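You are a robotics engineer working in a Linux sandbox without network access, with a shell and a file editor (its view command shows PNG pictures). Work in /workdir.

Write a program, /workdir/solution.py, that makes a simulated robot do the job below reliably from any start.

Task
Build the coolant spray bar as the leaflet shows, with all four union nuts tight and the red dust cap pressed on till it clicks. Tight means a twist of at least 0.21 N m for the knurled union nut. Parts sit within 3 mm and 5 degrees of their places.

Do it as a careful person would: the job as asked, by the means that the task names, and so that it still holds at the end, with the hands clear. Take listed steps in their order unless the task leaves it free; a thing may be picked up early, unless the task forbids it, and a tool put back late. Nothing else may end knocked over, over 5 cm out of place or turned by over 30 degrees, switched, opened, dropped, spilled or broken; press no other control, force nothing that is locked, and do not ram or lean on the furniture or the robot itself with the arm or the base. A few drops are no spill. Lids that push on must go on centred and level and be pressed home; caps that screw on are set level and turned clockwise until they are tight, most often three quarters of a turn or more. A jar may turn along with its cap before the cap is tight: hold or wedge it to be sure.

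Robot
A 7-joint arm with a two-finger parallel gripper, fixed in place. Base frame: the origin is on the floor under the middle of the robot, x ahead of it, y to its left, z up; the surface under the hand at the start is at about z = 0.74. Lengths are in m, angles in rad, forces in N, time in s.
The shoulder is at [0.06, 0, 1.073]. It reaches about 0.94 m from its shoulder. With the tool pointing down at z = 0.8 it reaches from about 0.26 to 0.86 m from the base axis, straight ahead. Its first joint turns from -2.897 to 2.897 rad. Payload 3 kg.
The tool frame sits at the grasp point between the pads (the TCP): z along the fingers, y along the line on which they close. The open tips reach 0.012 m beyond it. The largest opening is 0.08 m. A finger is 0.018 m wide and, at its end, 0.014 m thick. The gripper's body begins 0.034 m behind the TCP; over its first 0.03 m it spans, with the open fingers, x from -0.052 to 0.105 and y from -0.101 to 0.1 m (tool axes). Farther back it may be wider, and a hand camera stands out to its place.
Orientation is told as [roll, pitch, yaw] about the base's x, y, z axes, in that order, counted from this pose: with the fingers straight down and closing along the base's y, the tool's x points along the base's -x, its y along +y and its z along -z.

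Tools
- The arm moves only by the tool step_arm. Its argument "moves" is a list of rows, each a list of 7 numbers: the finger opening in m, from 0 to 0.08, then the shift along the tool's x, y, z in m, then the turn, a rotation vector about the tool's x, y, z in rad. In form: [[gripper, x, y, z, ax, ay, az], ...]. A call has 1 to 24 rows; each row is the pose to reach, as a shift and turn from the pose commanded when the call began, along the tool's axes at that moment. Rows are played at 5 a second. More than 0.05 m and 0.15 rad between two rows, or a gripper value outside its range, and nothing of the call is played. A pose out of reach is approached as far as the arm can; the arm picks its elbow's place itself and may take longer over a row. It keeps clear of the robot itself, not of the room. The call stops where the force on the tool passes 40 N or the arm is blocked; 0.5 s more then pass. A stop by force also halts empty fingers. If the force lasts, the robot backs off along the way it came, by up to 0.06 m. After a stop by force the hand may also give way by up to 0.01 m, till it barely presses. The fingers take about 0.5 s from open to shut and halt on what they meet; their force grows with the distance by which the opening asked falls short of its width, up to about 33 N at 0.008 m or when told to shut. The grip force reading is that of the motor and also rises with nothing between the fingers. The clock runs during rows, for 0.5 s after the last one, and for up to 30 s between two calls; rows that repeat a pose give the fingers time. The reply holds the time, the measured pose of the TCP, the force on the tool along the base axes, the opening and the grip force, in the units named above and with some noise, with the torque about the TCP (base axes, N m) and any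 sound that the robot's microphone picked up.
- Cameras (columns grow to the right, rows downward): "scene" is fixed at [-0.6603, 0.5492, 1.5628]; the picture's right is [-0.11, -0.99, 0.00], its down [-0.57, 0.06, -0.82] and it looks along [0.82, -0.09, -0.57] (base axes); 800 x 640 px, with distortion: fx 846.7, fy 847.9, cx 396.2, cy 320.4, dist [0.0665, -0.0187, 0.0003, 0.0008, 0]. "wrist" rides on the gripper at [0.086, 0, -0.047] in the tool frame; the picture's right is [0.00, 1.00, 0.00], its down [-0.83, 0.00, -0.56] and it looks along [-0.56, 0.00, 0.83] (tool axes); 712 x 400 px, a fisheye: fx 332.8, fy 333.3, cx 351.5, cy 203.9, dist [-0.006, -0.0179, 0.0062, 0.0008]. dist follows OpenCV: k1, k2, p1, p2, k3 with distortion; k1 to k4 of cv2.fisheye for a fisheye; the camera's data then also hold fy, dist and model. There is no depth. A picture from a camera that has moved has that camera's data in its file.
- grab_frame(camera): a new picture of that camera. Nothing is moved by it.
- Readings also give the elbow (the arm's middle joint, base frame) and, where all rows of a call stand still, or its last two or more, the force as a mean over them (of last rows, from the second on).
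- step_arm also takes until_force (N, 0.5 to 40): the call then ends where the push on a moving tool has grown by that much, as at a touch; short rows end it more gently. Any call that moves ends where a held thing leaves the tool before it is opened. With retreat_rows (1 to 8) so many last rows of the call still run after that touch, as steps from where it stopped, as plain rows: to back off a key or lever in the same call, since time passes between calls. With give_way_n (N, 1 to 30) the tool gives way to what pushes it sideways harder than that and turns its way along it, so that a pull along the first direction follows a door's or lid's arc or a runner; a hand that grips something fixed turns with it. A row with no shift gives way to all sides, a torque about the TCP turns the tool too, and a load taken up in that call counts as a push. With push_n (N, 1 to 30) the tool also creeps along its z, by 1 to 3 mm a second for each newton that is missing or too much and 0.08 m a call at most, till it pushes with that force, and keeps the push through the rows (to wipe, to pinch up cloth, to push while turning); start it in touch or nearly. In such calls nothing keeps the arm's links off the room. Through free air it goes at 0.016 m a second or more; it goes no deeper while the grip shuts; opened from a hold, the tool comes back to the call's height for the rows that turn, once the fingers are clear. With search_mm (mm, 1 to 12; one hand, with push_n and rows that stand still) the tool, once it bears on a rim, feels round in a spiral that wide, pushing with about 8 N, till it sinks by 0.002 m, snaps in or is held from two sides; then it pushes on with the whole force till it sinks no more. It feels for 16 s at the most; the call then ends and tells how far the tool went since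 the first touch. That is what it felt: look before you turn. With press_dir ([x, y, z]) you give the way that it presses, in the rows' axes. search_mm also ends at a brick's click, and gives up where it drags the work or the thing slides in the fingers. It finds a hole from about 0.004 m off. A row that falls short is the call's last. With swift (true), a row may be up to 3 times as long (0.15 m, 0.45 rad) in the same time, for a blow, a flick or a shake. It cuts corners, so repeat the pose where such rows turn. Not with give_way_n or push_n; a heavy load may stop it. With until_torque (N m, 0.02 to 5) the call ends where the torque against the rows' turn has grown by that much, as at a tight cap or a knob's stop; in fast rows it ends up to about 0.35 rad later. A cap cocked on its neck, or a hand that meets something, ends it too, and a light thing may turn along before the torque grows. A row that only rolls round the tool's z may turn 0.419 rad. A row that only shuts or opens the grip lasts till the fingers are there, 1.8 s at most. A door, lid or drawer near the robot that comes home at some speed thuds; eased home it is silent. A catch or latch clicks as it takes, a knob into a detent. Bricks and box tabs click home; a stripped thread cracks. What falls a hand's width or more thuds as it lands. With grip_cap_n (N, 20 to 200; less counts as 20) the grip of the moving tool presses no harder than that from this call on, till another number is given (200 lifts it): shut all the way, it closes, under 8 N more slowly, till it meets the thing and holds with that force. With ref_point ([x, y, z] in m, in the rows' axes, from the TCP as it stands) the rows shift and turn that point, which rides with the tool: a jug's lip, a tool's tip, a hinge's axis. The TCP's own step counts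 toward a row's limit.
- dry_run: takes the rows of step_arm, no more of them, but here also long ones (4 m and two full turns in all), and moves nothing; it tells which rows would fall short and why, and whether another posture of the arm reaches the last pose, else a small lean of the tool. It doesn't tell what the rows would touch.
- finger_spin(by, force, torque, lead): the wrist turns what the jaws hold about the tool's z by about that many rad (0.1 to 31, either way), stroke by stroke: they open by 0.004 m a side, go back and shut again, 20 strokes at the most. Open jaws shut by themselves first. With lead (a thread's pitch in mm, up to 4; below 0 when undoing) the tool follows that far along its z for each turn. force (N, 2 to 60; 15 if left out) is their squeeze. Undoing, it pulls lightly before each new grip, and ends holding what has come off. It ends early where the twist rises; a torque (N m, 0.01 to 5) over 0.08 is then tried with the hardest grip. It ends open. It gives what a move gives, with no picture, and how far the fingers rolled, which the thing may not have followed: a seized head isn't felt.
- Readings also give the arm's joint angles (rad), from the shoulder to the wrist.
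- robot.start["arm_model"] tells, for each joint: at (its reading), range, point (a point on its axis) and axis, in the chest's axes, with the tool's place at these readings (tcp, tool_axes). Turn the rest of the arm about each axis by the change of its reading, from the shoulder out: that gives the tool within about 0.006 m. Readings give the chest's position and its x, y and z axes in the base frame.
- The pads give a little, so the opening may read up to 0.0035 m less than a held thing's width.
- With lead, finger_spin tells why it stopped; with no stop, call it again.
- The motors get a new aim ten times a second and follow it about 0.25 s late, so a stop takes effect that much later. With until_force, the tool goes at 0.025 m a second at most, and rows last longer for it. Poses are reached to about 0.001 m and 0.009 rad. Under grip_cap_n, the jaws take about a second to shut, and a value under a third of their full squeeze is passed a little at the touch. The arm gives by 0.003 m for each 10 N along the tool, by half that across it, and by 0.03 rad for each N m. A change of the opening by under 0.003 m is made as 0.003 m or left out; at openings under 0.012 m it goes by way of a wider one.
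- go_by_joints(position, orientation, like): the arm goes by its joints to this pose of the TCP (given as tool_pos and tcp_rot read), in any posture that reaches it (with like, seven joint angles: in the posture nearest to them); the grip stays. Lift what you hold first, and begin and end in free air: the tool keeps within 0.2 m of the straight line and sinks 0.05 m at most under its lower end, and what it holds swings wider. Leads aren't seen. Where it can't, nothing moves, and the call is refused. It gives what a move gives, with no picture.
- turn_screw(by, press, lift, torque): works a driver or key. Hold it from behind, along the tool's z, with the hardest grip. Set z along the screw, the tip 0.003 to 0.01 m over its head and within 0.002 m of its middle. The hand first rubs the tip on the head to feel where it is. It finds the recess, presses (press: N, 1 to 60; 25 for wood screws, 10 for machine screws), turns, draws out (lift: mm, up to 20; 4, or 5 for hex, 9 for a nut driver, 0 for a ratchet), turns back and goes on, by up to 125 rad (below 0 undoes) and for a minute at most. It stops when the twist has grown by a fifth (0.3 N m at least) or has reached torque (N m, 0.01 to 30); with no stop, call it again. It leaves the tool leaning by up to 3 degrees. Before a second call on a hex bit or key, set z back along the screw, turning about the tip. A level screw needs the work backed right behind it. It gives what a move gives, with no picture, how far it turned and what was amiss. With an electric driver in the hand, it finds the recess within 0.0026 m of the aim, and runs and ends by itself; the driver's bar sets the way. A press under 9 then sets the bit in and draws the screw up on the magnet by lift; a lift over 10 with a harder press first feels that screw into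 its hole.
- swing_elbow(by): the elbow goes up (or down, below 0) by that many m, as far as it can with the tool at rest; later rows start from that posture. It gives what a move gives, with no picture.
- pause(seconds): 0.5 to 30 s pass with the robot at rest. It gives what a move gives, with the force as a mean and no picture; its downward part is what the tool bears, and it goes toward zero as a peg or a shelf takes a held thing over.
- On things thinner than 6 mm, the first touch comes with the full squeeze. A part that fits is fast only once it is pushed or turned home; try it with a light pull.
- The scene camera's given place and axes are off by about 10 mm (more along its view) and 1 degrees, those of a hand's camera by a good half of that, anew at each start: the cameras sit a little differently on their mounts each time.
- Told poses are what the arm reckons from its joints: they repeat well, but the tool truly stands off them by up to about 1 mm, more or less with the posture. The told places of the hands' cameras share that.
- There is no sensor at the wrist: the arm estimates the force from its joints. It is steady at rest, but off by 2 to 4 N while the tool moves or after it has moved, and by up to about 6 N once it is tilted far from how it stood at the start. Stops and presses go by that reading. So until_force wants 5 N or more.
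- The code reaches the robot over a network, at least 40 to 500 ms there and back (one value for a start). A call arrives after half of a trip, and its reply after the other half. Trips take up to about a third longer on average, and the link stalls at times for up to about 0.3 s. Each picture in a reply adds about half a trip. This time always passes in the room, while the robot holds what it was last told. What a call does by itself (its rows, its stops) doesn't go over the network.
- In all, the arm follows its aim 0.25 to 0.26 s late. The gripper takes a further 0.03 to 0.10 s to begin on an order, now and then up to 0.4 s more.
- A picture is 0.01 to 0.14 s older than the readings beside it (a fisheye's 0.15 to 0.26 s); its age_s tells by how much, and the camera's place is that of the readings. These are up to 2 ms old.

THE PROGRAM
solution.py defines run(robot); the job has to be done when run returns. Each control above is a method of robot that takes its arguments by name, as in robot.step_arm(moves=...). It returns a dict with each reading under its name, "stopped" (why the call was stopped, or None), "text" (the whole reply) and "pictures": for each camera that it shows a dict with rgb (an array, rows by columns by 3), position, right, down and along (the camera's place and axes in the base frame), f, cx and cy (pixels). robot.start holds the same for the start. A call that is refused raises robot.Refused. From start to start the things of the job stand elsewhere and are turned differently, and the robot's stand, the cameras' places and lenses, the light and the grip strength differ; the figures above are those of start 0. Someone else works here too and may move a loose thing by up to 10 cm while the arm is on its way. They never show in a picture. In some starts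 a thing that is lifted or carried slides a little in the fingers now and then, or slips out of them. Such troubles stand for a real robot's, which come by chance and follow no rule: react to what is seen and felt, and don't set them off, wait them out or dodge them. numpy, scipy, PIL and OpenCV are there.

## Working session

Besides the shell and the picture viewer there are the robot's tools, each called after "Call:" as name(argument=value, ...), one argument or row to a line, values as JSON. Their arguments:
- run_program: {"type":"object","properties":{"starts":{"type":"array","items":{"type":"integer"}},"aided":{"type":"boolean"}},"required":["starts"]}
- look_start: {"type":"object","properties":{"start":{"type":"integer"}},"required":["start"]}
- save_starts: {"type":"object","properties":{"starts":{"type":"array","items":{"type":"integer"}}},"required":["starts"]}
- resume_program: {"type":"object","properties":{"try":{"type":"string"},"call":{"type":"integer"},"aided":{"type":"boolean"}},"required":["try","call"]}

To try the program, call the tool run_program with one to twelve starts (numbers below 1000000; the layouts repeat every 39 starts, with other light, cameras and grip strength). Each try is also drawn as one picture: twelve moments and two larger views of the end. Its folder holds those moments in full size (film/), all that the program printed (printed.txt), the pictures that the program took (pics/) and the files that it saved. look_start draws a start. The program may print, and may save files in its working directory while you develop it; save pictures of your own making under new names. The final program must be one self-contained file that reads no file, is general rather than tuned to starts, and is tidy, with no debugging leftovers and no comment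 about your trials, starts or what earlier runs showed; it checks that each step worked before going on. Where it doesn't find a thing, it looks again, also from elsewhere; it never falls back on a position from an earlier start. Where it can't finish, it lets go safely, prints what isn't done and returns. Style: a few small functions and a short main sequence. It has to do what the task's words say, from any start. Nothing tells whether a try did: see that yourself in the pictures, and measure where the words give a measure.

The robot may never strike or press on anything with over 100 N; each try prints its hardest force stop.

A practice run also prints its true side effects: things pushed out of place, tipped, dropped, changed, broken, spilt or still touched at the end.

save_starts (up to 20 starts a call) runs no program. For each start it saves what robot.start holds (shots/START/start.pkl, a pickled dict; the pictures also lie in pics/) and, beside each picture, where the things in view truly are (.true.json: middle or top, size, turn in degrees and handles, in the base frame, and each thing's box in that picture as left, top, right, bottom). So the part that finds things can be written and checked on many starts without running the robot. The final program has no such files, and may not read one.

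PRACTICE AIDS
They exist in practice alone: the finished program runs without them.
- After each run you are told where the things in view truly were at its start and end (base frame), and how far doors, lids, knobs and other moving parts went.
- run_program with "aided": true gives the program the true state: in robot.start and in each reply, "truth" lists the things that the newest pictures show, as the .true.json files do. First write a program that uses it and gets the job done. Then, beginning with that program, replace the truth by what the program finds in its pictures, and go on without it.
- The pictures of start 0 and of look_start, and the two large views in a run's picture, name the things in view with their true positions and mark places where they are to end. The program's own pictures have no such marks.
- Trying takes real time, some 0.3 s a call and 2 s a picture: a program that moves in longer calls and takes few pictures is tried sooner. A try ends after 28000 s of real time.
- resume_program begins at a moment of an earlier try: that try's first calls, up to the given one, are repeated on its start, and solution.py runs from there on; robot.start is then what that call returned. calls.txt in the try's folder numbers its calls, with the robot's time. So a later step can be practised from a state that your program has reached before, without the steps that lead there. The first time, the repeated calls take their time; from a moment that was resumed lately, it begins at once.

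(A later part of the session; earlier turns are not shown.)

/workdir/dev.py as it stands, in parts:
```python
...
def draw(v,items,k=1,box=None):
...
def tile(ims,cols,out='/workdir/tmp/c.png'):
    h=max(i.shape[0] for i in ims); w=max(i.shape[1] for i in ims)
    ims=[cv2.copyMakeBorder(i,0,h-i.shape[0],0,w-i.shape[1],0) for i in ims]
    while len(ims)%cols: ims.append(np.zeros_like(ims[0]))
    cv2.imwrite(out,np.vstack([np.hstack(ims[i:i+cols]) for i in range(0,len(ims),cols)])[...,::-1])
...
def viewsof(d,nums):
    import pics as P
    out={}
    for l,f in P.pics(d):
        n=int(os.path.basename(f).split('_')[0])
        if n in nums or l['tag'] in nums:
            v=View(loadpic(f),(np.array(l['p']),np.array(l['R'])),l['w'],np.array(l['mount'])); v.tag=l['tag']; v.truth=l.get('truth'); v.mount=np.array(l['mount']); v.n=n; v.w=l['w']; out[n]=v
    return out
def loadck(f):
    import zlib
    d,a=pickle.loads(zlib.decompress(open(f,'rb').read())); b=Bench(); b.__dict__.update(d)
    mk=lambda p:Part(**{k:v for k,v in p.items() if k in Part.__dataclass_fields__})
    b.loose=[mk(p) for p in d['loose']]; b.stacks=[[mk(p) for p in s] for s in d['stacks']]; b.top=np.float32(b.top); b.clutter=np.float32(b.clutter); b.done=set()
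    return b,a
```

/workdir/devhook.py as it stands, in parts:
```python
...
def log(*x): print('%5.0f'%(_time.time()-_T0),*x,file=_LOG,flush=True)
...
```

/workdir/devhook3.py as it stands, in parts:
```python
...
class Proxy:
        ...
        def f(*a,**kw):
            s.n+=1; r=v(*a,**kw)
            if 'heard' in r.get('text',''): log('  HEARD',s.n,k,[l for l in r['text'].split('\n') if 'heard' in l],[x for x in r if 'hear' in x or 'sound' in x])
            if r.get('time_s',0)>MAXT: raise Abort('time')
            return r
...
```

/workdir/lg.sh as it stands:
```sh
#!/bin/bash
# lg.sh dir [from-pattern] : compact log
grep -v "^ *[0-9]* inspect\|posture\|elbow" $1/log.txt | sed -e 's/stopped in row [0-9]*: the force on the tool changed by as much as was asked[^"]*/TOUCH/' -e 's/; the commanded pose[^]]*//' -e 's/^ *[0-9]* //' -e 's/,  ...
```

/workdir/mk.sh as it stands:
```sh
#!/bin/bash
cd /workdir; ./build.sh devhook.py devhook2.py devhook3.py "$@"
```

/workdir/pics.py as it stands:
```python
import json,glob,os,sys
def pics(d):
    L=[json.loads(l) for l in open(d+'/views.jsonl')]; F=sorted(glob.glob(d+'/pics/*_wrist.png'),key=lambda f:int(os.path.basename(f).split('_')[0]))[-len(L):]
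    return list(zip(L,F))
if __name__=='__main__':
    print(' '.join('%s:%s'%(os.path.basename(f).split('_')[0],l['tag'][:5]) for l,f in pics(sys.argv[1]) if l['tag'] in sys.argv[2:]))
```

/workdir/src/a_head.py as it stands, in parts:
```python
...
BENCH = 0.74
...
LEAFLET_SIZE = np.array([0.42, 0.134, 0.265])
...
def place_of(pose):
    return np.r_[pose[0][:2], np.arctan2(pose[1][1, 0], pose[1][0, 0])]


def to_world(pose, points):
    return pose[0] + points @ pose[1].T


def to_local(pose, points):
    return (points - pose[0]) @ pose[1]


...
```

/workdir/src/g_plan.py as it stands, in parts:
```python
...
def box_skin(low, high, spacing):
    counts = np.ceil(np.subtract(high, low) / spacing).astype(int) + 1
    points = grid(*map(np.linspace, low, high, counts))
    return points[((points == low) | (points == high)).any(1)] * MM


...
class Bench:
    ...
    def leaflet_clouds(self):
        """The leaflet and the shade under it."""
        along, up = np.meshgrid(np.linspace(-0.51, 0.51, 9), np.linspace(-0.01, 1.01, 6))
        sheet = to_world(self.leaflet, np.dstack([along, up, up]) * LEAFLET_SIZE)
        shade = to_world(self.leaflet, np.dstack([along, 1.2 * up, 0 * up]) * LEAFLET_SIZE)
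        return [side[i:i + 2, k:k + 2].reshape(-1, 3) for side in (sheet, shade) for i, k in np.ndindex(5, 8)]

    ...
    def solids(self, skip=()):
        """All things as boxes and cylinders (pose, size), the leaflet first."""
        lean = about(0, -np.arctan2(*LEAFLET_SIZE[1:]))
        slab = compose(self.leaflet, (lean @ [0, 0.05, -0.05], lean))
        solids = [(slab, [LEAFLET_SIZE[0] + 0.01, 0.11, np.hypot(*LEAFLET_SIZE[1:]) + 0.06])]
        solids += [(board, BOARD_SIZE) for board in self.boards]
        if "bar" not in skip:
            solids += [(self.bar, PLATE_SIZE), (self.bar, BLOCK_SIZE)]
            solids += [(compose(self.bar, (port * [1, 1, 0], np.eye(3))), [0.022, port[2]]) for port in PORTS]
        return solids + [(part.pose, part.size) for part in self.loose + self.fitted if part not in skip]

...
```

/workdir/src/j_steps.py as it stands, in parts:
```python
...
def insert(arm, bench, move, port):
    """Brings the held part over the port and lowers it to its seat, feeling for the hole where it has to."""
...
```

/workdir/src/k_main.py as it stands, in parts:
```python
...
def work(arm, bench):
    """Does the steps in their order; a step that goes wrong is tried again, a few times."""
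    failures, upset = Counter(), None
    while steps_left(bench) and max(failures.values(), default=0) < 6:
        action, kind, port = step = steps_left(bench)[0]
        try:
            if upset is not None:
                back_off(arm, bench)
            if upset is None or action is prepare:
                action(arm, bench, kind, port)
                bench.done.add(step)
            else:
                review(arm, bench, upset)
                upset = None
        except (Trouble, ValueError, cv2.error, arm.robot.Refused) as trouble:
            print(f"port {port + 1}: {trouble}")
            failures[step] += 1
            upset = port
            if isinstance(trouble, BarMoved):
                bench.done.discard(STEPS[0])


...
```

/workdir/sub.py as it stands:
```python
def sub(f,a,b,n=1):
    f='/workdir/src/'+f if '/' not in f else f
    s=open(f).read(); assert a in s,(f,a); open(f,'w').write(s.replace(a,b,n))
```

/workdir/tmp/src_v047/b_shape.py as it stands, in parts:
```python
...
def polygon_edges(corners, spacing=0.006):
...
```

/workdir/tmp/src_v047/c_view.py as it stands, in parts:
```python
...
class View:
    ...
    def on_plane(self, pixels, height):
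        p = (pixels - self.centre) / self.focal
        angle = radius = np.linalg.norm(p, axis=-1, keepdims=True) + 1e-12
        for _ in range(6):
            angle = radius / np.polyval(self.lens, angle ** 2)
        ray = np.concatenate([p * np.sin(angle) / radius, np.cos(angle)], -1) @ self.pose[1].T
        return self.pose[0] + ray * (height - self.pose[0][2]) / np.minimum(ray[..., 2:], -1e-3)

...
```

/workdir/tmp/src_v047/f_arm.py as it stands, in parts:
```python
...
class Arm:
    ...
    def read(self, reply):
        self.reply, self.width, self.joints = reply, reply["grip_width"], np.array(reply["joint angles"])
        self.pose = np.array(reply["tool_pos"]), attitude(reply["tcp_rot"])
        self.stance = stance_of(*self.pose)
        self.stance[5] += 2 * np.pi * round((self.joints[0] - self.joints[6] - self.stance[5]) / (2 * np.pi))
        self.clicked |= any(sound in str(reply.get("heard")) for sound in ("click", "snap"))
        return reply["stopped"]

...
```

```bash
cd /workdir; W=170 ./lg.sh runs/047_start1 "CK.*'jet',1" | grep -v "port \[\|aim\|done" | head -90
```

```text
CK 275 ('place','jet',1)
PICK jet [413.7,498.9,766.2] t0 f0.67 -> port w11.0 pitch [0. 0.] t 486.8
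  refit jet [413.4,499.3,766.2] t0 f0.63  TRUE [414.0,499.0,767.0] t0
  lower 0.7830 left -0.6 t496.9 [0.4137,0.5002,0.7824] F[-1.8,0.4,-0.3] w0.0189 []
  lower 0.7750 left 0.2 t498.3 [0.4136,0.5001,0.7752] F[-1.5,0.6,-0.6] w0.0189 []
  picked [0.5,0.5,21.5] 0 t501.0 [0.4133,0.4996,0.7946] F[-0.6,2.0,-1.2] w0.0107 []
INSERT 501.0
  inhand [0.1,0.0,20.8] 0.4 f0.34 [542.5,316.2,826.9]  TRUE [543.0,315.0,827.0] t1
  lower 0.8187 left 0.1 t510.4 [0.5427,0.3162,0.8188] F[-0.1,1.5,0.5] w0.0107 []
IS_SEATED 513.3
  seated jet NO [0.2,-0.1,-1.5] f0.00  TRUE [450.0,339.0,748.0] t102
  seated jet NO [0.1,-0.1,0.4] f0.00  TRUE [450.0,339.0,748.0] t102
  seated jet NO [0.1,0.3,-2.2] f0.00  TRUE [450.0,339.0,748.0] t102
  ! place Trouble('the jet is not seated')
BACK_OFF 530.9
REVIEW 532.2
IS_SEATED 532.2
  seated jet NO [0.1,0.2,-2.2] f0.00  TRUE [450.0,339.0,748.0] t102
  seated jet NO [0.1,-0.1,-1.9] f0.00  TRUE [450.0,339.0,748.0] t102
  seated jet NO [0.1,0.1,0.5] f0.00  TRUE [450.0,339.0,748.0] t102
PERCH jet [] last f0.00  TRUE [450.0,339.0,748.0] t102
IS_SEATED 555.8
  seated strainer  [0.0,-0.2,0.0] f0.62  TRUE [542.0,316.0,790.0] t0
CK 319 ('place','jet',1)
search
PICK jet [286.2,626.2,766.2] t0 f0.76 -> port w11.0 pitch [ 0. -0.] t 638.0
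  refit jet [286.7,626.8,766.2] t0 f0.74  TRUE [286.0,626.0,767.0] t0
  lower 0.7830 left 0.4 t648.2 [0.2871,0.6261,0.7834] F[0.2,2.3,-1.9] w0.0189 []
  lower 0.7750 left -0.2 t649.8 [0.2872,0.6258,0.7748] F[-0.5,1.1,-1.7] w0.0189 []
  picked [-0.6,0.9,20.7] 0 t652.5 [0.2871,0.6254,0.7946] F[-0.7,1.7,-1.7] w0.0111 []
INSERT 652.5
  inhand [-0.8,-0.0,20.3] -0.0 f0.33 [543.5,318.0,828.3]  TRUE [544.0,317.0,829.0] t1
  inhand [-0.8,-0.0,20.3] -0.0 f0.30 [542.2,316.0,820.3]  TRUE [543.0,315.0,821.0] t1
  lower 0.8182 left 0.5 t667.9 [0.5433,0.3154,0.8187] F[1.0,0.7,-2.2] w0.0111 []
IS_SEATED 670.8
  seated jet NO [-0.0,-0.2,-1.1] f0.30  TRUE [541.0,317.0,812.0] t36
  seated jet NO [-0.1,-0.1,0.6] f0.19  TRUE [541.0,317.0,812.0] t36
  seated jet NO [0.1,-0.2,0.5] f0.22  TRUE [541.0,317.0,812.0] t36
  ! place Trouble('the jet is not seated')
BACK_OFF 687.2
REVIEW 688.6
IS_SEATED 688.6
  seated jet NO [-0.1,-0.3,-1.1] f0.29  TRUE [541.0,317.0,812.0] t36
  seated jet NO [-0.0,-0.2,-1.3] f0.32  TRUE [541.0,317.0,812.0] t36
  seated jet NO [-0.1,-0.0,0.4] f0.17  TRUE [541.0,317.0,812.0] t36
PERCH jet ['jet [541.5,317.7,811.7] t33 f0.51'] last f0.43  TRUE [541.0,317.0,812.0] t36
CK 415 ('place','jet',1)
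PICK jet [541.5,317.7,811.7] t33 f0.51 -> port w11.0 pitch [ 20. -13.] t 711.6
  refit jet [541.1,317.9,811.7] t33 f0.54  TRUE [541.0,317.0,812.0] t36
  lower 0.8267 left 0.1 t725.2 [0.535,0.3245,0.8268] F[-0.9,0.5,-1.4] w0.0189 []
  lower 0.8187 left -0.3 t726.8 [0.5351,0.3248,0.8184] F[-0.8,-0.1,-2.3] w0.0189 []
  picked [8.9,0.7,21.3] -13 t729.5 [0.5347,0.3245,0.8388] F[-0.5,0.8,-1.3] w0.0107 []
INSERT 729.5
  inhand [8.9,0.1,21.1] -13.0 f0.57 [542.6,316.2,827.5]  TRUE [543.0,315.0,827.0] t4
  lower 0.8205 left 0.2 t741.5 [0.5405,0.3196,0.8207] F[-0.9,1.8,-0.8] w0.0107 []
IS_SEATED 744.4
  seated jet NO [-0.3,-0.4,-1.7] f0.27  TRUE [541.0,322.0,813.0] t0
  seated jet NO [0.1,0.3,-1.6] f0.21  TRUE [541.0,322.0,813.0] t0
  seated jet NO [-0.1,0.2,0.2] f0.11  TRUE [541.0,322.0,813.0] t0
  ! place Trouble('the jet is not seated')
BACK_OFF 759.4
REVIEW 760.7
IS_SEATED 760.7
  seated jet NO [0.0,0.2,0.5] f0.10  TRUE [541.0,322.0,813.0] t0
  seated jet NO [0.0,-0.2,-1.6] f0.27  TRUE [541.0,322.0,813.0] t0
  seated jet NO [0.1,0.3,-1.4] f0.22  TRUE [541.0,322.0,813.0] t0
PERCH jet ['jet [540.6,322.5,813.4] t0 f0.62'] last f0.44  TRUE [541.0,322.0,813.0] t0
CK 462 ('place','jet',1)
PICK jet [540.6,322.5,813.4] t0 f0.62 -> port w11.0 pitch [0. 0.] t 782.8
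  refit jet [540.7,322.6,813.4] t0 f0.58  TRUE [541.0,322.0,813.0] t0
  lower 0.8302 left -0.1 t790.4 [0.5405,0.3232,0.8301] F[1.1,1.1,0.0] w0.0192 []
  lower 0.8222 left -0.0 t791.8 [0.5407,0.3228,0.8222] F[0.4,0.0,-0.7] w0.0192 []
  picked [0.2,-0.1,20.9] 0 t794.5 [0.5403,0.3225,0.8424] F[-1.2,0.2,-1.0] w0.0107 []
INSERT 794.5
  inhand [-0.0,0.0,20.6] -0.1 f0.37 [542.9,316.9,827.6]  TRUE [543.0,317.0,827.0] t0
  lower 0.8184 left 0.3 t803.6 [0.543,0.3159,0.8187] F[0.0,0.1,-1.7] w0.0107 []
IS_SEATED 806.5
  seated jet  [0.2,0.1,0.2] f0.59  TRUE [543.0,316.0,810.0] t0
CK 480 ('place','jet',2)
PICK jet [450.2,339.3,747.6] t102 f0.52 -> 0.758 w11.0 pitch [16. 16.] t 807.6
  refit jet [449.9,339.3,747.6] t102 f0.62  TRUE [450.0,339.0,748.0] t102
  lower 0.7631 left 0.0 t818.2 [0.4444,0.3438,0.7631] F[-0.2,0.5,0.3] w0.0185 []
  lower 0.7551 left 0.1 t819.9 [0.4437,0.344,0.7552] F[-0.5,2.1,-0.6] w0.0185 []
  picked [17.5,-0.1,10.3] -86 t822.5 [0.4437,0.3438,0.7749] F[-0.2,1.9,-2.3] w0.0104 []
PUT_DOWN 822.5
  lower 0.7820 left 0.3 t830.1 [0.3672,0.4625,0.7823] F[0.9,0.7,-2.1] w0.0096 []
  > t831.5 [0.3673,0.465,0.7828] F[0.4,0.1,-0.7] w0.0 ['the held thing left the tool]
  lower 0.7740 left 7.3 t833.0 [0.3671,0.4655,0.7813] F[0.2,0.5,0.0] w0.0 ["TOUCH"]
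PICK jet [374.1,452.1,765.6] t102 f0.59 -> port w11.0 pitch [ 48. -54.] t 847.1
  refit jet [374.0,452.3,765.6] t102 f0.54  TRUE [374.0,452.0,765.0] t102
```

```bash
cd /workdir; W=170 ./lg.sh runs/047_start19 "CK.*'place','nut',3" | grep -v "port \[\|aim\|done" | head -50; grep inspect runs/047_start19/log.txt | tail -12 | cut -c1-200; for d in runs/047_*; do echo -n "${d##*start}: "; grep twists $d/log.txt | sed -e 's/.*twists //' -e 's/[^01]//g' | tr '\n' ' '; echo; done
```

```text
CK 442 ('place','nut',3)
IS_SEATED 805.6
  seated jet  [0.0,0.2,0.6] f0.64  TRUE [619.0,215.0,810.0] t0
PICK nut [717.3,109.1,755.0] t90 f0.43 -> 0.758 w29.0 pitch [36. 36.] t 807.1
  refit nut [717.3,109.6,755.0] t90 f0.48  TRUE [717.0,110.0,755.0] t90
  lower 0.7655 left -0.3 t827.7 [0.7162,0.1069,0.7652] F[-0.6,1.0,0.1] w0.0377 []
  lower 0.7575 left 0.1 t829.1 [0.7159,0.107,0.7576] F[-1.7,0.9,0.0] w0.0377 []
  picked [-8.4,0.3,-3.1] 126 t831.9 [0.7162,0.1065,0.7778] F[0.4,-0.1,-2.6] w0.0292 []
PUT_DOWN 831.9
  lower 0.7843 left 0.7 t848.3 [0.6593,0.0422,0.785] F[1.7,-0.3,-0.8] w0.0292 []
  lower 0.7763 left -0.2 t850.0 [0.6595,0.042,0.7761] F[1.2,0.3,-1.4] w0.0292 []
PICK nut [660.7,39.3,773.0] t90 f0.50 -> port w29.0 pitch [-32.  58.] t 863.7
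  refit nut [661.2,38.5,773.0] t90 f0.44  TRUE [661.0,40.0,773.0] t90
  lower 0.7860 left 0.4 t877.6 [0.6644,0.0276,0.7864] F[-0.5,-0.2,0.6] w0.037 []
  lower 0.7780 left -0.1 t879.3 [0.6643,0.0279,0.7779] F[-1.0,0.1,-0.1] w0.037 []
  picked [-16.4,-0.3,16.2] 58 t882.0 [0.664,0.0273,0.7973] F[-0.4,0.1,-1.9] w0.0289 []
INSERT 882.0
  > t883.8 [0.6644,0.028,0.8663] F[-0.3,-0.7,-1.3] w0.0 ['the held thing left the tool]
  ! travel [0.6644,0.028,0.8663,0.0,-0.562,1.875] [0.6188,0.2089,0.8588,0.0,1.0123,-1.5708] 0.0
  ! insert Trouble('the arm was stopped: the held thing left the tool
BACK_OFF 883.8
REVIEW 884.9
IS_SEATED 884.9
  seated jet  [-0.1,0.1,0.6] f0.67  TRUE [619.0,215.0,810.0] t0
CK 481 ('place','nut',3)
IS_SEATED 889.6
  seated jet  [-0.1,0.1,0.6] f0.65  TRUE [619.0,215.0,810.0] t0
  ! place Trouble('there is no nut that can be taken')
BACK_OFF 891.2
REVIEW 907.2
PERCH nut [] last f0.19  TRUE [568.0,238.0,801.0] t0
IS_SEATED 916.7
  seated jet  [-0.1,0.1,0.5] f0.63  TRUE [619.0,215.0,810.0] t0
CK 493 ('place','nut',3)
IS_SEATED 922.8
  seated jet  [-0.2,0.2,0.6] f0.64  TRUE [619.0,215.0,810.0] t0
search
PICK nut [660.4,40.4,773.0] t90 f0.49 -> port w29.0 pitch [-32.  58.] t 1069.6
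  refit nut [660.6,39.7,773.0] t90 f0.51  TRUE [660.0,41.0,773.0] t90
  lower 0.7860 left -0.3 t1085.1 [0.6643,0.0287,0.7857] F[0.7,0.9,-0.4] w0.0366 []
  lower 0.7780 left -0.3 t1086.6 [0.6642,0.0289,0.7777] F[0.5,0.4,0.7] w0.0366 []
  picked [-16.8,-0.1,16.2] 58 t1089.3 [0.6642,0.0287,0.7976] F[0.2,-0.1,-2.0] w0.0289 []
INSERT 1089.3
  inhand [-16.6,-0.1,16.4] 57.6 f0.51 [619.2,213.3,847.5]  TRUE [619.0,214.0,847.0] t0
  seated jet NO [0.0,0.0,0.0] f0.00  TRUE [619.0,215.0,810.0] t0
  lower 0.8126 left 0.5 t1113.4 [0.6185,0.2087,0.8131] F[-0.7,-0.6,-0.6] w0.0289 ["TOUCH"]
IS_SEATED 1116.4
  seated nut  [0.1,-0.1,0.1] f0.70  TRUE [619.0,214.0,801.0] t0
CK 607 ('tighten','nut',0)
TIGHTEN 1117.5
  438 inspect [0.572 0.044] ['nut [563.0, 46.7, 769.5] t0 f0.66']
  449 inspect [ 0.424 -0.044] ['cap [421.4, -43.0, 749.0] t0 f0.51']
  461 inspect [ 0.576 -0.1  ] ['nut [569.9, -96.4, 769.5] t0 f0.68']
  474 inspect [ 0.612 -0.156] ['nut [608.8, -156.1, 769.5] t0 f0.68']
  485 inspect [ 0.8   -0.364] []
  948 inspect [0.6605 0.0393] ['nut [660.7, 39.3, 773.0] t90 f0.50']
 1072 inspect [0.916 0.308] []
 1079 inspect [0.9   0.264] []
 1094 inspect [0.884 0.212] []
 1106 inspect [0.872 0.164] ['nut [874.2, 151.3, 755.0] t90 f0.37']
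 1117 inspect [0.656 0.052] ['nut [660.4, 40.4, 773.0] t90 f0.49']
 1129 inspect [ 0.804 -0.364] []
1: 0010000000101111111111 0100000000000111111111 0000010000001111111111 0000000000000111111111 
12: 0000000000010111111111 1100000000000111111111 0000000000001111111111 0000000000100111111111 
19: 0101000100000111111111 0100010000010111111111 1100000010000111111111 0000000000000111111111 
2: 0000000010000111101111 0000000000000111111111 0001000000010111111101 0000100010000111111111 
21: 0001000100001111111111 0100000100000111111111 0110001000000111111111 0000000001011111111111 
22: 0110010110011111011111 0010011011001011111101 0100000100010111111111 0000100000000011111111 
23: 0000000000000111011110 0000000000000111111111 0000000000000111111111 0000000000000111111111 
24: 1101010100010111111111 1000101000000111111111 0010001100010111111111 0000100000100111111111 
27: 0001101000000111111111 0000001000000111111111 0000010000011111111111 0001111000000111111111 
6: 0000010001000111111111 0000000000001011111111 0000000000000111111111 0000001001001111111111 
7: 1000010000000111111111 1000000100000111111111 1001011000100111111111 0000010100100111111111 
9: 0000100000000111111111 0000000000000111111111 0000000000000111111111 0000000000000111111111 
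```

```bash
cd /workdir; grep inspect runs/047_start19/log.txt | head -16 | cut -c1-160; python3 pics.py runs/047_start19 "i 0.8720 0.1640"; python3 - <<'E'
import sys; sys.path.insert(0,'/workdir')
from dev import *
V=viewsof('runs/047_start19',["i 0.8720 0.1640"]); b,a=loadck('runs/047_start19/ck_607.bin')
print([(p.kind,p.middle,p.fit) for p in b.loose])
tile([draw(v,[(p.outline,p.pose) for p in b.loose]+[(leaflet_outline,b.leaflet,(0,255,255))]) for v in list(V.values())[-2:]],2)
E
```

```text
  290 inspect [0.424 0.68 ] ['strainer [420.4, 669.7, 751.0] t0 f0.53']
  300 inspect [0.432 0.616] ['jet [433.3, 614.8, 752.2] t0 f0.64', 'strainer [420.4, 669.7, 751.0] t0 f0.53']
  310 inspect [0.432 0.564] ['jet [433.3, 614.7, 752.2] t0 f0.68', 'strainer [423.7, 509.6, 751.0] t0 f0.71', 'valve [432.2, 560.5, 751.0] t0 f0.63']
  324 inspect [0.592 0.636] ['jet [595.3, 639.7, 766.2] t0 f0.71']
  334 inspect [0.592 0.576] ['tail [595.3, 579.8, 775.5] t0 f0.69']
  344 inspect [0.592 0.516] ['jet [595.2, 519.8, 766.2] t0 f0.65']
  354 inspect [0.536 0.392] ['strainer [534.8, 394.4, 748.2] t76 f0.58']
  365 inspect [0.912 0.3  ] []
  373 inspect [0.9   0.264] []
  394 inspect [0.888 0.224] []
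  410 inspect [0.872 0.164] ['nut [878.3, 166.1, 755.0] t90 f0.40', 'nut [869.5, 145.6, 756.0] t139 f0.44']
  427 inspect [0.72  0.108] ['nut [717.3, 109.1, 755.0] t90 f0.43']
  438 inspect [0.572 0.044] ['nut [563.0, 46.7, 769.5] t0 f0.66']
  449 inspect [ 0.424 -0.044] ['cap [421.4, -43.0, 749.0] t0 f0.51']
  461 inspect [ 0.576 -0.1  ] ['nut [569.9, -96.4, 769.5] t0 f0.68']
  474 inspect [ 0.612 -0.156] ['nut [608.8, -156.1, 769.5] t0 f0.68']
185:i 0.8 188:i 0.8 617:i 0.8 620:i 0.8
[('nut', array([0.8742, 0.1513, 0.755 ]), np.float64(0.3672745875919664)), ('cap', array([ 0.4214, -0.043 ,  0.749 ]), np.float64(0.5141021619162998))]
```

View /workdir/tmp/c.png

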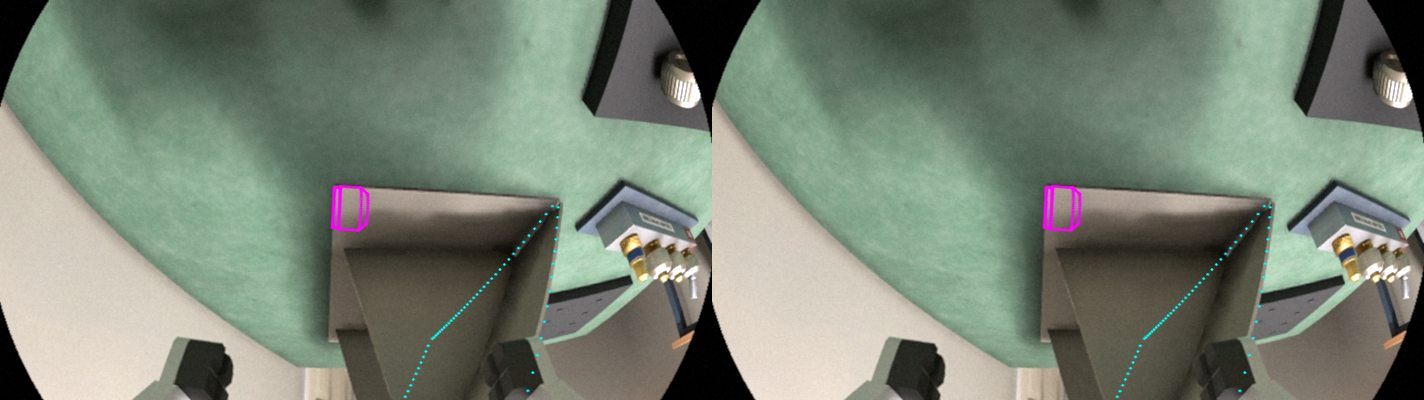

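```bash
cd /workdir; python3 - <<'E'
import sys; sys.path.insert(0,'/workdir')
from dev import *
import pics as P
d='runs/047_start19'; b,a=loadck(d+'/ck_607.bin')
tags=[l['tag'] for l,f in P.pics(d) if l['tag'].startswith('i 0.9') or l['tag'].startswith('i 0.88') or l['tag'].startswith('i 0.87')]
V=list(viewsof(d,set(tags)).values()); v=V[-1]
for px in [(333,185),(560,202),(328,340),(345,248)]: print(px,to_local(b.leaflet,v.on_plane(np.array(px,float),BENCH+.002)))
print(place_of(b.leaflet),[ (v.n,v.pose[0].round(2).tolist()) for v in V])
def base(eye): return polygon_edges(np.array([[-.21,0,0],[.21,0,0],[.21,.16,0],[-.21,.16,0]]),.008)
def slab(eye):
    pose,size=b.solids()[0]; return to_local(b.leaflet,to_world(pose,box_skin(np.array(size)*[-500,-500,0],np.array(size)*[500,500,1000],20)[::1])),None
tile([draw(v,[(base,b.leaflet),(leaflet_outline,b.leaflet,(0,255,255))]) for v in (V[0],V[2],V[4],V[6])],2)
E
```

```text
(333, 185) [0.2096 0.1904 0.002 ]
(560, 202) [ 0.2062 -0.0038  0.002 ]
(328, 340) [-0.2034  0.1898  0.002 ]
(345, 248) [0.124  0.1771 0.002 ]
[ 0.7506  0.3895 -1.8166] [(162, [0.66, 0.3, 0.94]), (166, [0.66, 0.3, 0.95]), (170, [0.7, 0.43, 0.95]), (173, [0.7, 0.43, 0.95]), (178, [0.76, 0.0, 0.94]), (181, [0.85, -0.03, 0.94]), (185, [0.84, -0.03, 0.9]), (188, [0.84, -0.03, 0.9]), (598, [0.66, 0.31, 0.94]), (601, [0.66, 0.31, 0.94]), (605, [0.7, 0.43, 0.94]), (608, [0.7, 0.43, 0.95]), (611, [0.76, -0.01, 0.94]), (614, [0.84, -0.04, 0.95]), (617, [0.84, -0.03, 0.9]), (620, [0.84, -0.03, 0.9])]
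```

View /workdir/tmp/c.png

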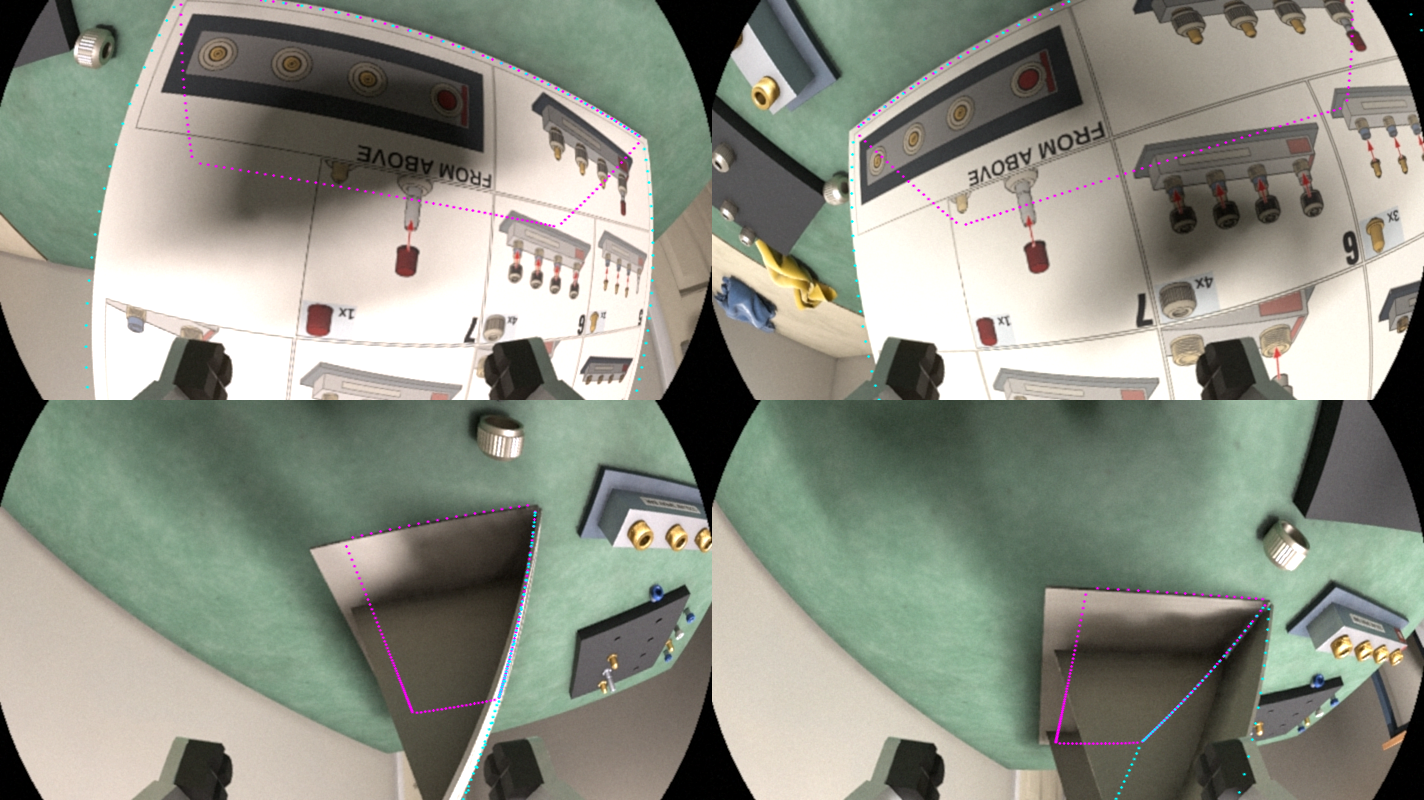

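```bash
cd /workdir; cat > tmp/e1.py <<'E'
import sys; sys.path.insert(0,'/workdir')
from sub import sub
sub('g_plan.py','''        """The leaflet and the shade under it."""
''','''        """The leaflet and the base of its stand."""
''')
sub('g_plan.py','''        shade = to_world(self.leaflet, np.dstack([along, 1.2 * up, 0 * up]) * LEAFLET_SIZE)
        return [side[i:i + 2, k:k + 2].reshape(-1, 3) for side in (sheet, shade) for i, k in np.ndindex(5, 8)]''','''        base = to_world(self.leaflet, np.dstack([along, 1.5 * up, 0 * up]) * LEAFLET_SIZE)
        return [side[i:i + 2, k:k + 2].reshape(-1, 3) for side in (sheet, base) for i, k in np.ndindex(5, 8)]''')
sub('g_plan.py','lean @ [0, 0.05, -0.05]','lean @ [0, 0.085, -0.05]')
sub('g_plan.py','LEAFLET_SIZE[0] + 0.01, 0.11,','LEAFLET_SIZE[0] + 0.01, 0.18,')
E
python3 tmp/e1.py; for s in 6 22 9 7; do echo "== $s"; W=150 ./lg.sh runs/047_start$s | grep -B7 -A3 "  ! [a-z_]* Trouble" | grep -v "port \[\|aim\|done\|travel\|BACK\|REVIEW\|IS_SEAT\|lower"; done
```

```text
== 6
  refit tail [694.2,281.0,775.5] t0 f0.76  TRUE [695.0,280.0,776.0] t0
  picked [0.5,-0.2,26.8] 0 t479.4 [0.6942,0.2814,0.8009] F[-0.7,1.1,-1.0] w0.0112 []
INSERT 479.4
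  > t480.8 [0.6939,0.2809,0.8469] F[-0.6,1.9,0.0] w0.0 ['the held thing left the tool]
  ! insert Trouble('the arm was stopped: the held thing left the tool
--
  refit cap [669.9,-472.8,749.0] t0 f0.48  TRUE [669.0,-473.0,749.0] t0
  picked [-0.4,-0.5,15.9] 0 t2026.0 [0.6696,-0.4729,0.7759] F[0.8,0.1,-1.4] w0.0161 []
INSERT 2026.0
  > t2027.9 [0.67,-0.4726,0.8462] F[-1.1,0.3,-0.1] w0.0 ['the held thing left the tool]
  ! insert Trouble('the arm was stopped: the held thing left the tool
== 22
  refit strainer [354.3,467.6,751.0] t0 f0.58  TRUE [353.0,470.0,751.0] t0
  picked [-0.3,-0.1,26.1] 0 t393.6 [0.3549,0.4674,0.7866] F[0.6,-0.4,0.3] w0.0173 []
INSERT 393.6
  > t397.2 [0.4234,0.5162,0.8455] F[0.0,-0.8,0.0] w0.0 ['the held thing left the tool]
  ! insert Trouble('the arm was stopped: the held thing left the tool
--
  picked [-0.1,-0.2,21.4] 0 t801.2 [0.7103,0.1748,0.7991] F[-0.5,-1.0,0.1] w0.0293 []
INSERT 801.2
  HEARD 476 step_arm ['heard: thud'] ['heard']
  > t804.9 [0.7102,0.2301,0.8701] F[-0.8,-1.8,0.2] w0.0 ['heard: thud','the held thing left the tool]
  ! insert Trouble('the arm was stopped: the held thing left the tool
== 9
  seated nut  [-0.7,0.7,-0.8] f0.49  TRUE [656.0,500.0,795.0] t0
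CK 957 ('place','cap',0)
PICK cap [727.1,249.0,767.0] t0 f0.51 -> port w16.0 pitch [0. 0.] t 2122.3
  refit cap [726.6,249.3,767.0] t0 f0.50  TRUE [727.0,249.0,767.0] t0
  ! pick Trouble('the fingers missed the cap')
== 7
  seated jet NO [0.0,0.0,-0.0] f0.00  TRUE [519.0,360.0,810.0] t0
  seated jet NO [0.0,-0.2,-2.1] f0.00  TRUE [519.0,360.0,810.0] t0
  seated jet NO [-0.2,-0.1,-1.9] f0.00  TRUE [519.0,360.0,810.0] t0
  ! place Trouble('the jet is not seated')
```

```bash
cd /workdir; grep -h "SHORT\|UNFLIP\|Traceback\|  > " runs/047_*/log.txt | sed -e 's/^ *[0-9]* *//' | cut -c1-150 | awk '{k=$1; c[k]++; if(c[k]<=8) print}' ; python3 - <<'E'
import glob,re,json,numpy as np
# phantoms: identified parts with no true part near, and weakest seated checks
for d in sorted(glob.glob('/workdir/runs/047_*')):
    L=open(d+'/log.txt').read().split('\n'); low=[]
    for i,l in enumerate(L):
        if 'done is_seated True' in l:
            m=re.search(r'seated (\w+) .* f([\d.]+) ',L[i-1]); 
            if float(m[2])<.5: low.append(m[1]+m[2])
    fits=[(m[1],m[2]) for l in L for m in [re.search(r'PICK (\w+) .* f([\d.]+) ->',l)] if m and float(m[2])<.45]
    print(d[-2:],'seated',low,'picks',fits,'inspects',sum('inspect' in l for l in L),'empty',sum(l.endswith('[]') and 'inspect' in l for l in L),[l[6:60] for l in L if 'HEARD' in l and 'snap' in l][:1])
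E
```

```text
> t452.4 [0.5595, 0.4269, 0.8052] F[-1.0, 0.5, 0.5] w0.017 ['the tool went since the first touch: [-0.0005, -0.0004, -0.0112]', 'stopped in row 3: it 
> t831.5 [0.3673, 0.465, 0.7828] F[0.4, 0.1, -0.7] w0.0 ['stopped in row 4: the held thing left the tool; the commanded pose is now the measured one']
> t883.8 [0.6644, 0.028, 0.8663] F[-0.3, -0.7, -1.3] w0.0 ['stopped in row 6: the held thing left the tool; the commanded pose is now the measured one
> t469.7 [0.5074, 0.3611, 0.8071] F[3.0, -0.5, 0.1] w0.0171 ['the tool went since the first touch: [-0.0004, -0.0005, -0.0114]', 'stopped in row 3: it
> t863.9 [0.5635, 0.3221, 0.8115] F[1.5, 1.3, -0.1] w0.0292 ['the tool went since the first touch: [0.0001, -0.0011, -0.0017]', 'stopped in row 3: it 
> t332.6 [0.519, 0.3071, 0.8041] F[-0.2, 0.0, 3.0] w0.017 ['the tool went since the first touch: [-0.0002, -0.0005, -0.0112]', 'stopped in row 3: it s
> t375.1 [0.5375, 0.3696, 0.8044] F[0.3, -1.4, 0.9] w0.017 ['the tool went since the first touch: [-0.0003, -0.0008, -0.0117]', 'stopped in row 3: it 
> t397.2 [0.4234, 0.5162, 0.8455] F[0.0, -0.8, 0.0] w0.0 ['stopped in row 14: the held thing left the tool; the commanded pose is now the measured one
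t1 seated ['nut0.49'] picks [] inspects 16 empty 0 ["  HEARD 1159 step_arm ['heard: snap'] ['heard']"]
12 seated ['jet0.45'] picks [] inspects 14 empty 0 ["  HEARD 958 step_arm ['heard: snap'] ['heard']"]
19 seated ['nut0.48', 'nut0.46', 'nut0.46'] picks [('nut', '0.43')] inspects 24 empty 8 ["  HEARD 1106 step_arm ['heard: snap'] ['heard']"]
t2 seated ['tail0.49', 'nut0.49', 'nut0.47', 'nut0.48'] picks [('cap', '0.44')] inspects 15 empty 0 ["  HEARD 960 step_arm ['heard: snap'] ['heard']"]
21 seated ['nut0.49', 'nut0.48'] picks [] inspects 12 empty 1 ["  HEARD 1004 step_arm ['heard: snap'] ['heard']"]
22 seated ['jet0.48', 'nut0.49', 'nut0.44', 'nut0.48'] picks [] inspects 15 empty 0 ["  HEARD 1112 step_arm ['heard: snap'] ['heard']"]
23 seated ['nut0.48', 'nut0.49'] picks [] inspects 13 empty 0 ["  HEARD 1052 step_arm ['heard: snap'] ['heard']"]
24 seated ['nut0.48'] picks [('nut', '0.44')] inspects 12 empty 0 ["  HEARD 955 step_arm ['heard: snap'] ['heard']"]
27 seated [] picks [('cap', '0.44')] inspects 12 empty 0 ["  HEARD 949 step_arm ['heard: snap'] ['heard']"]
t6 seated [] picks [('cap', '0.43')] inspects 20 empty 4 ["  HEARD 1124 step_arm ['heard: snap'] ['heard']"]
t7 seated ['tail0.49', 'jet0.48', 'nut0.48', 'nut0.47'] picks [('tail', '0.32')] inspects 19 empty 1 ["  HEARD 1148 step_arm ['heard: snap'] ['heard']"]
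t9 seated ['jet0.49', 'nut0.48', 'nut0.48', 'nut0.47', 'nut0.49'] picks [] inspects 15 empty 1 ["  HEARD 1066 step_arm ['heard: snap'] ['heard']"]
```

```bash
cd /workdir; sed -i 's/max(failures.values(), default=0) < 6:/max(failures.values(), default=0) < 8:/' src/k_main.py; ./mk.sh
```

```text
1821 solution.py
```

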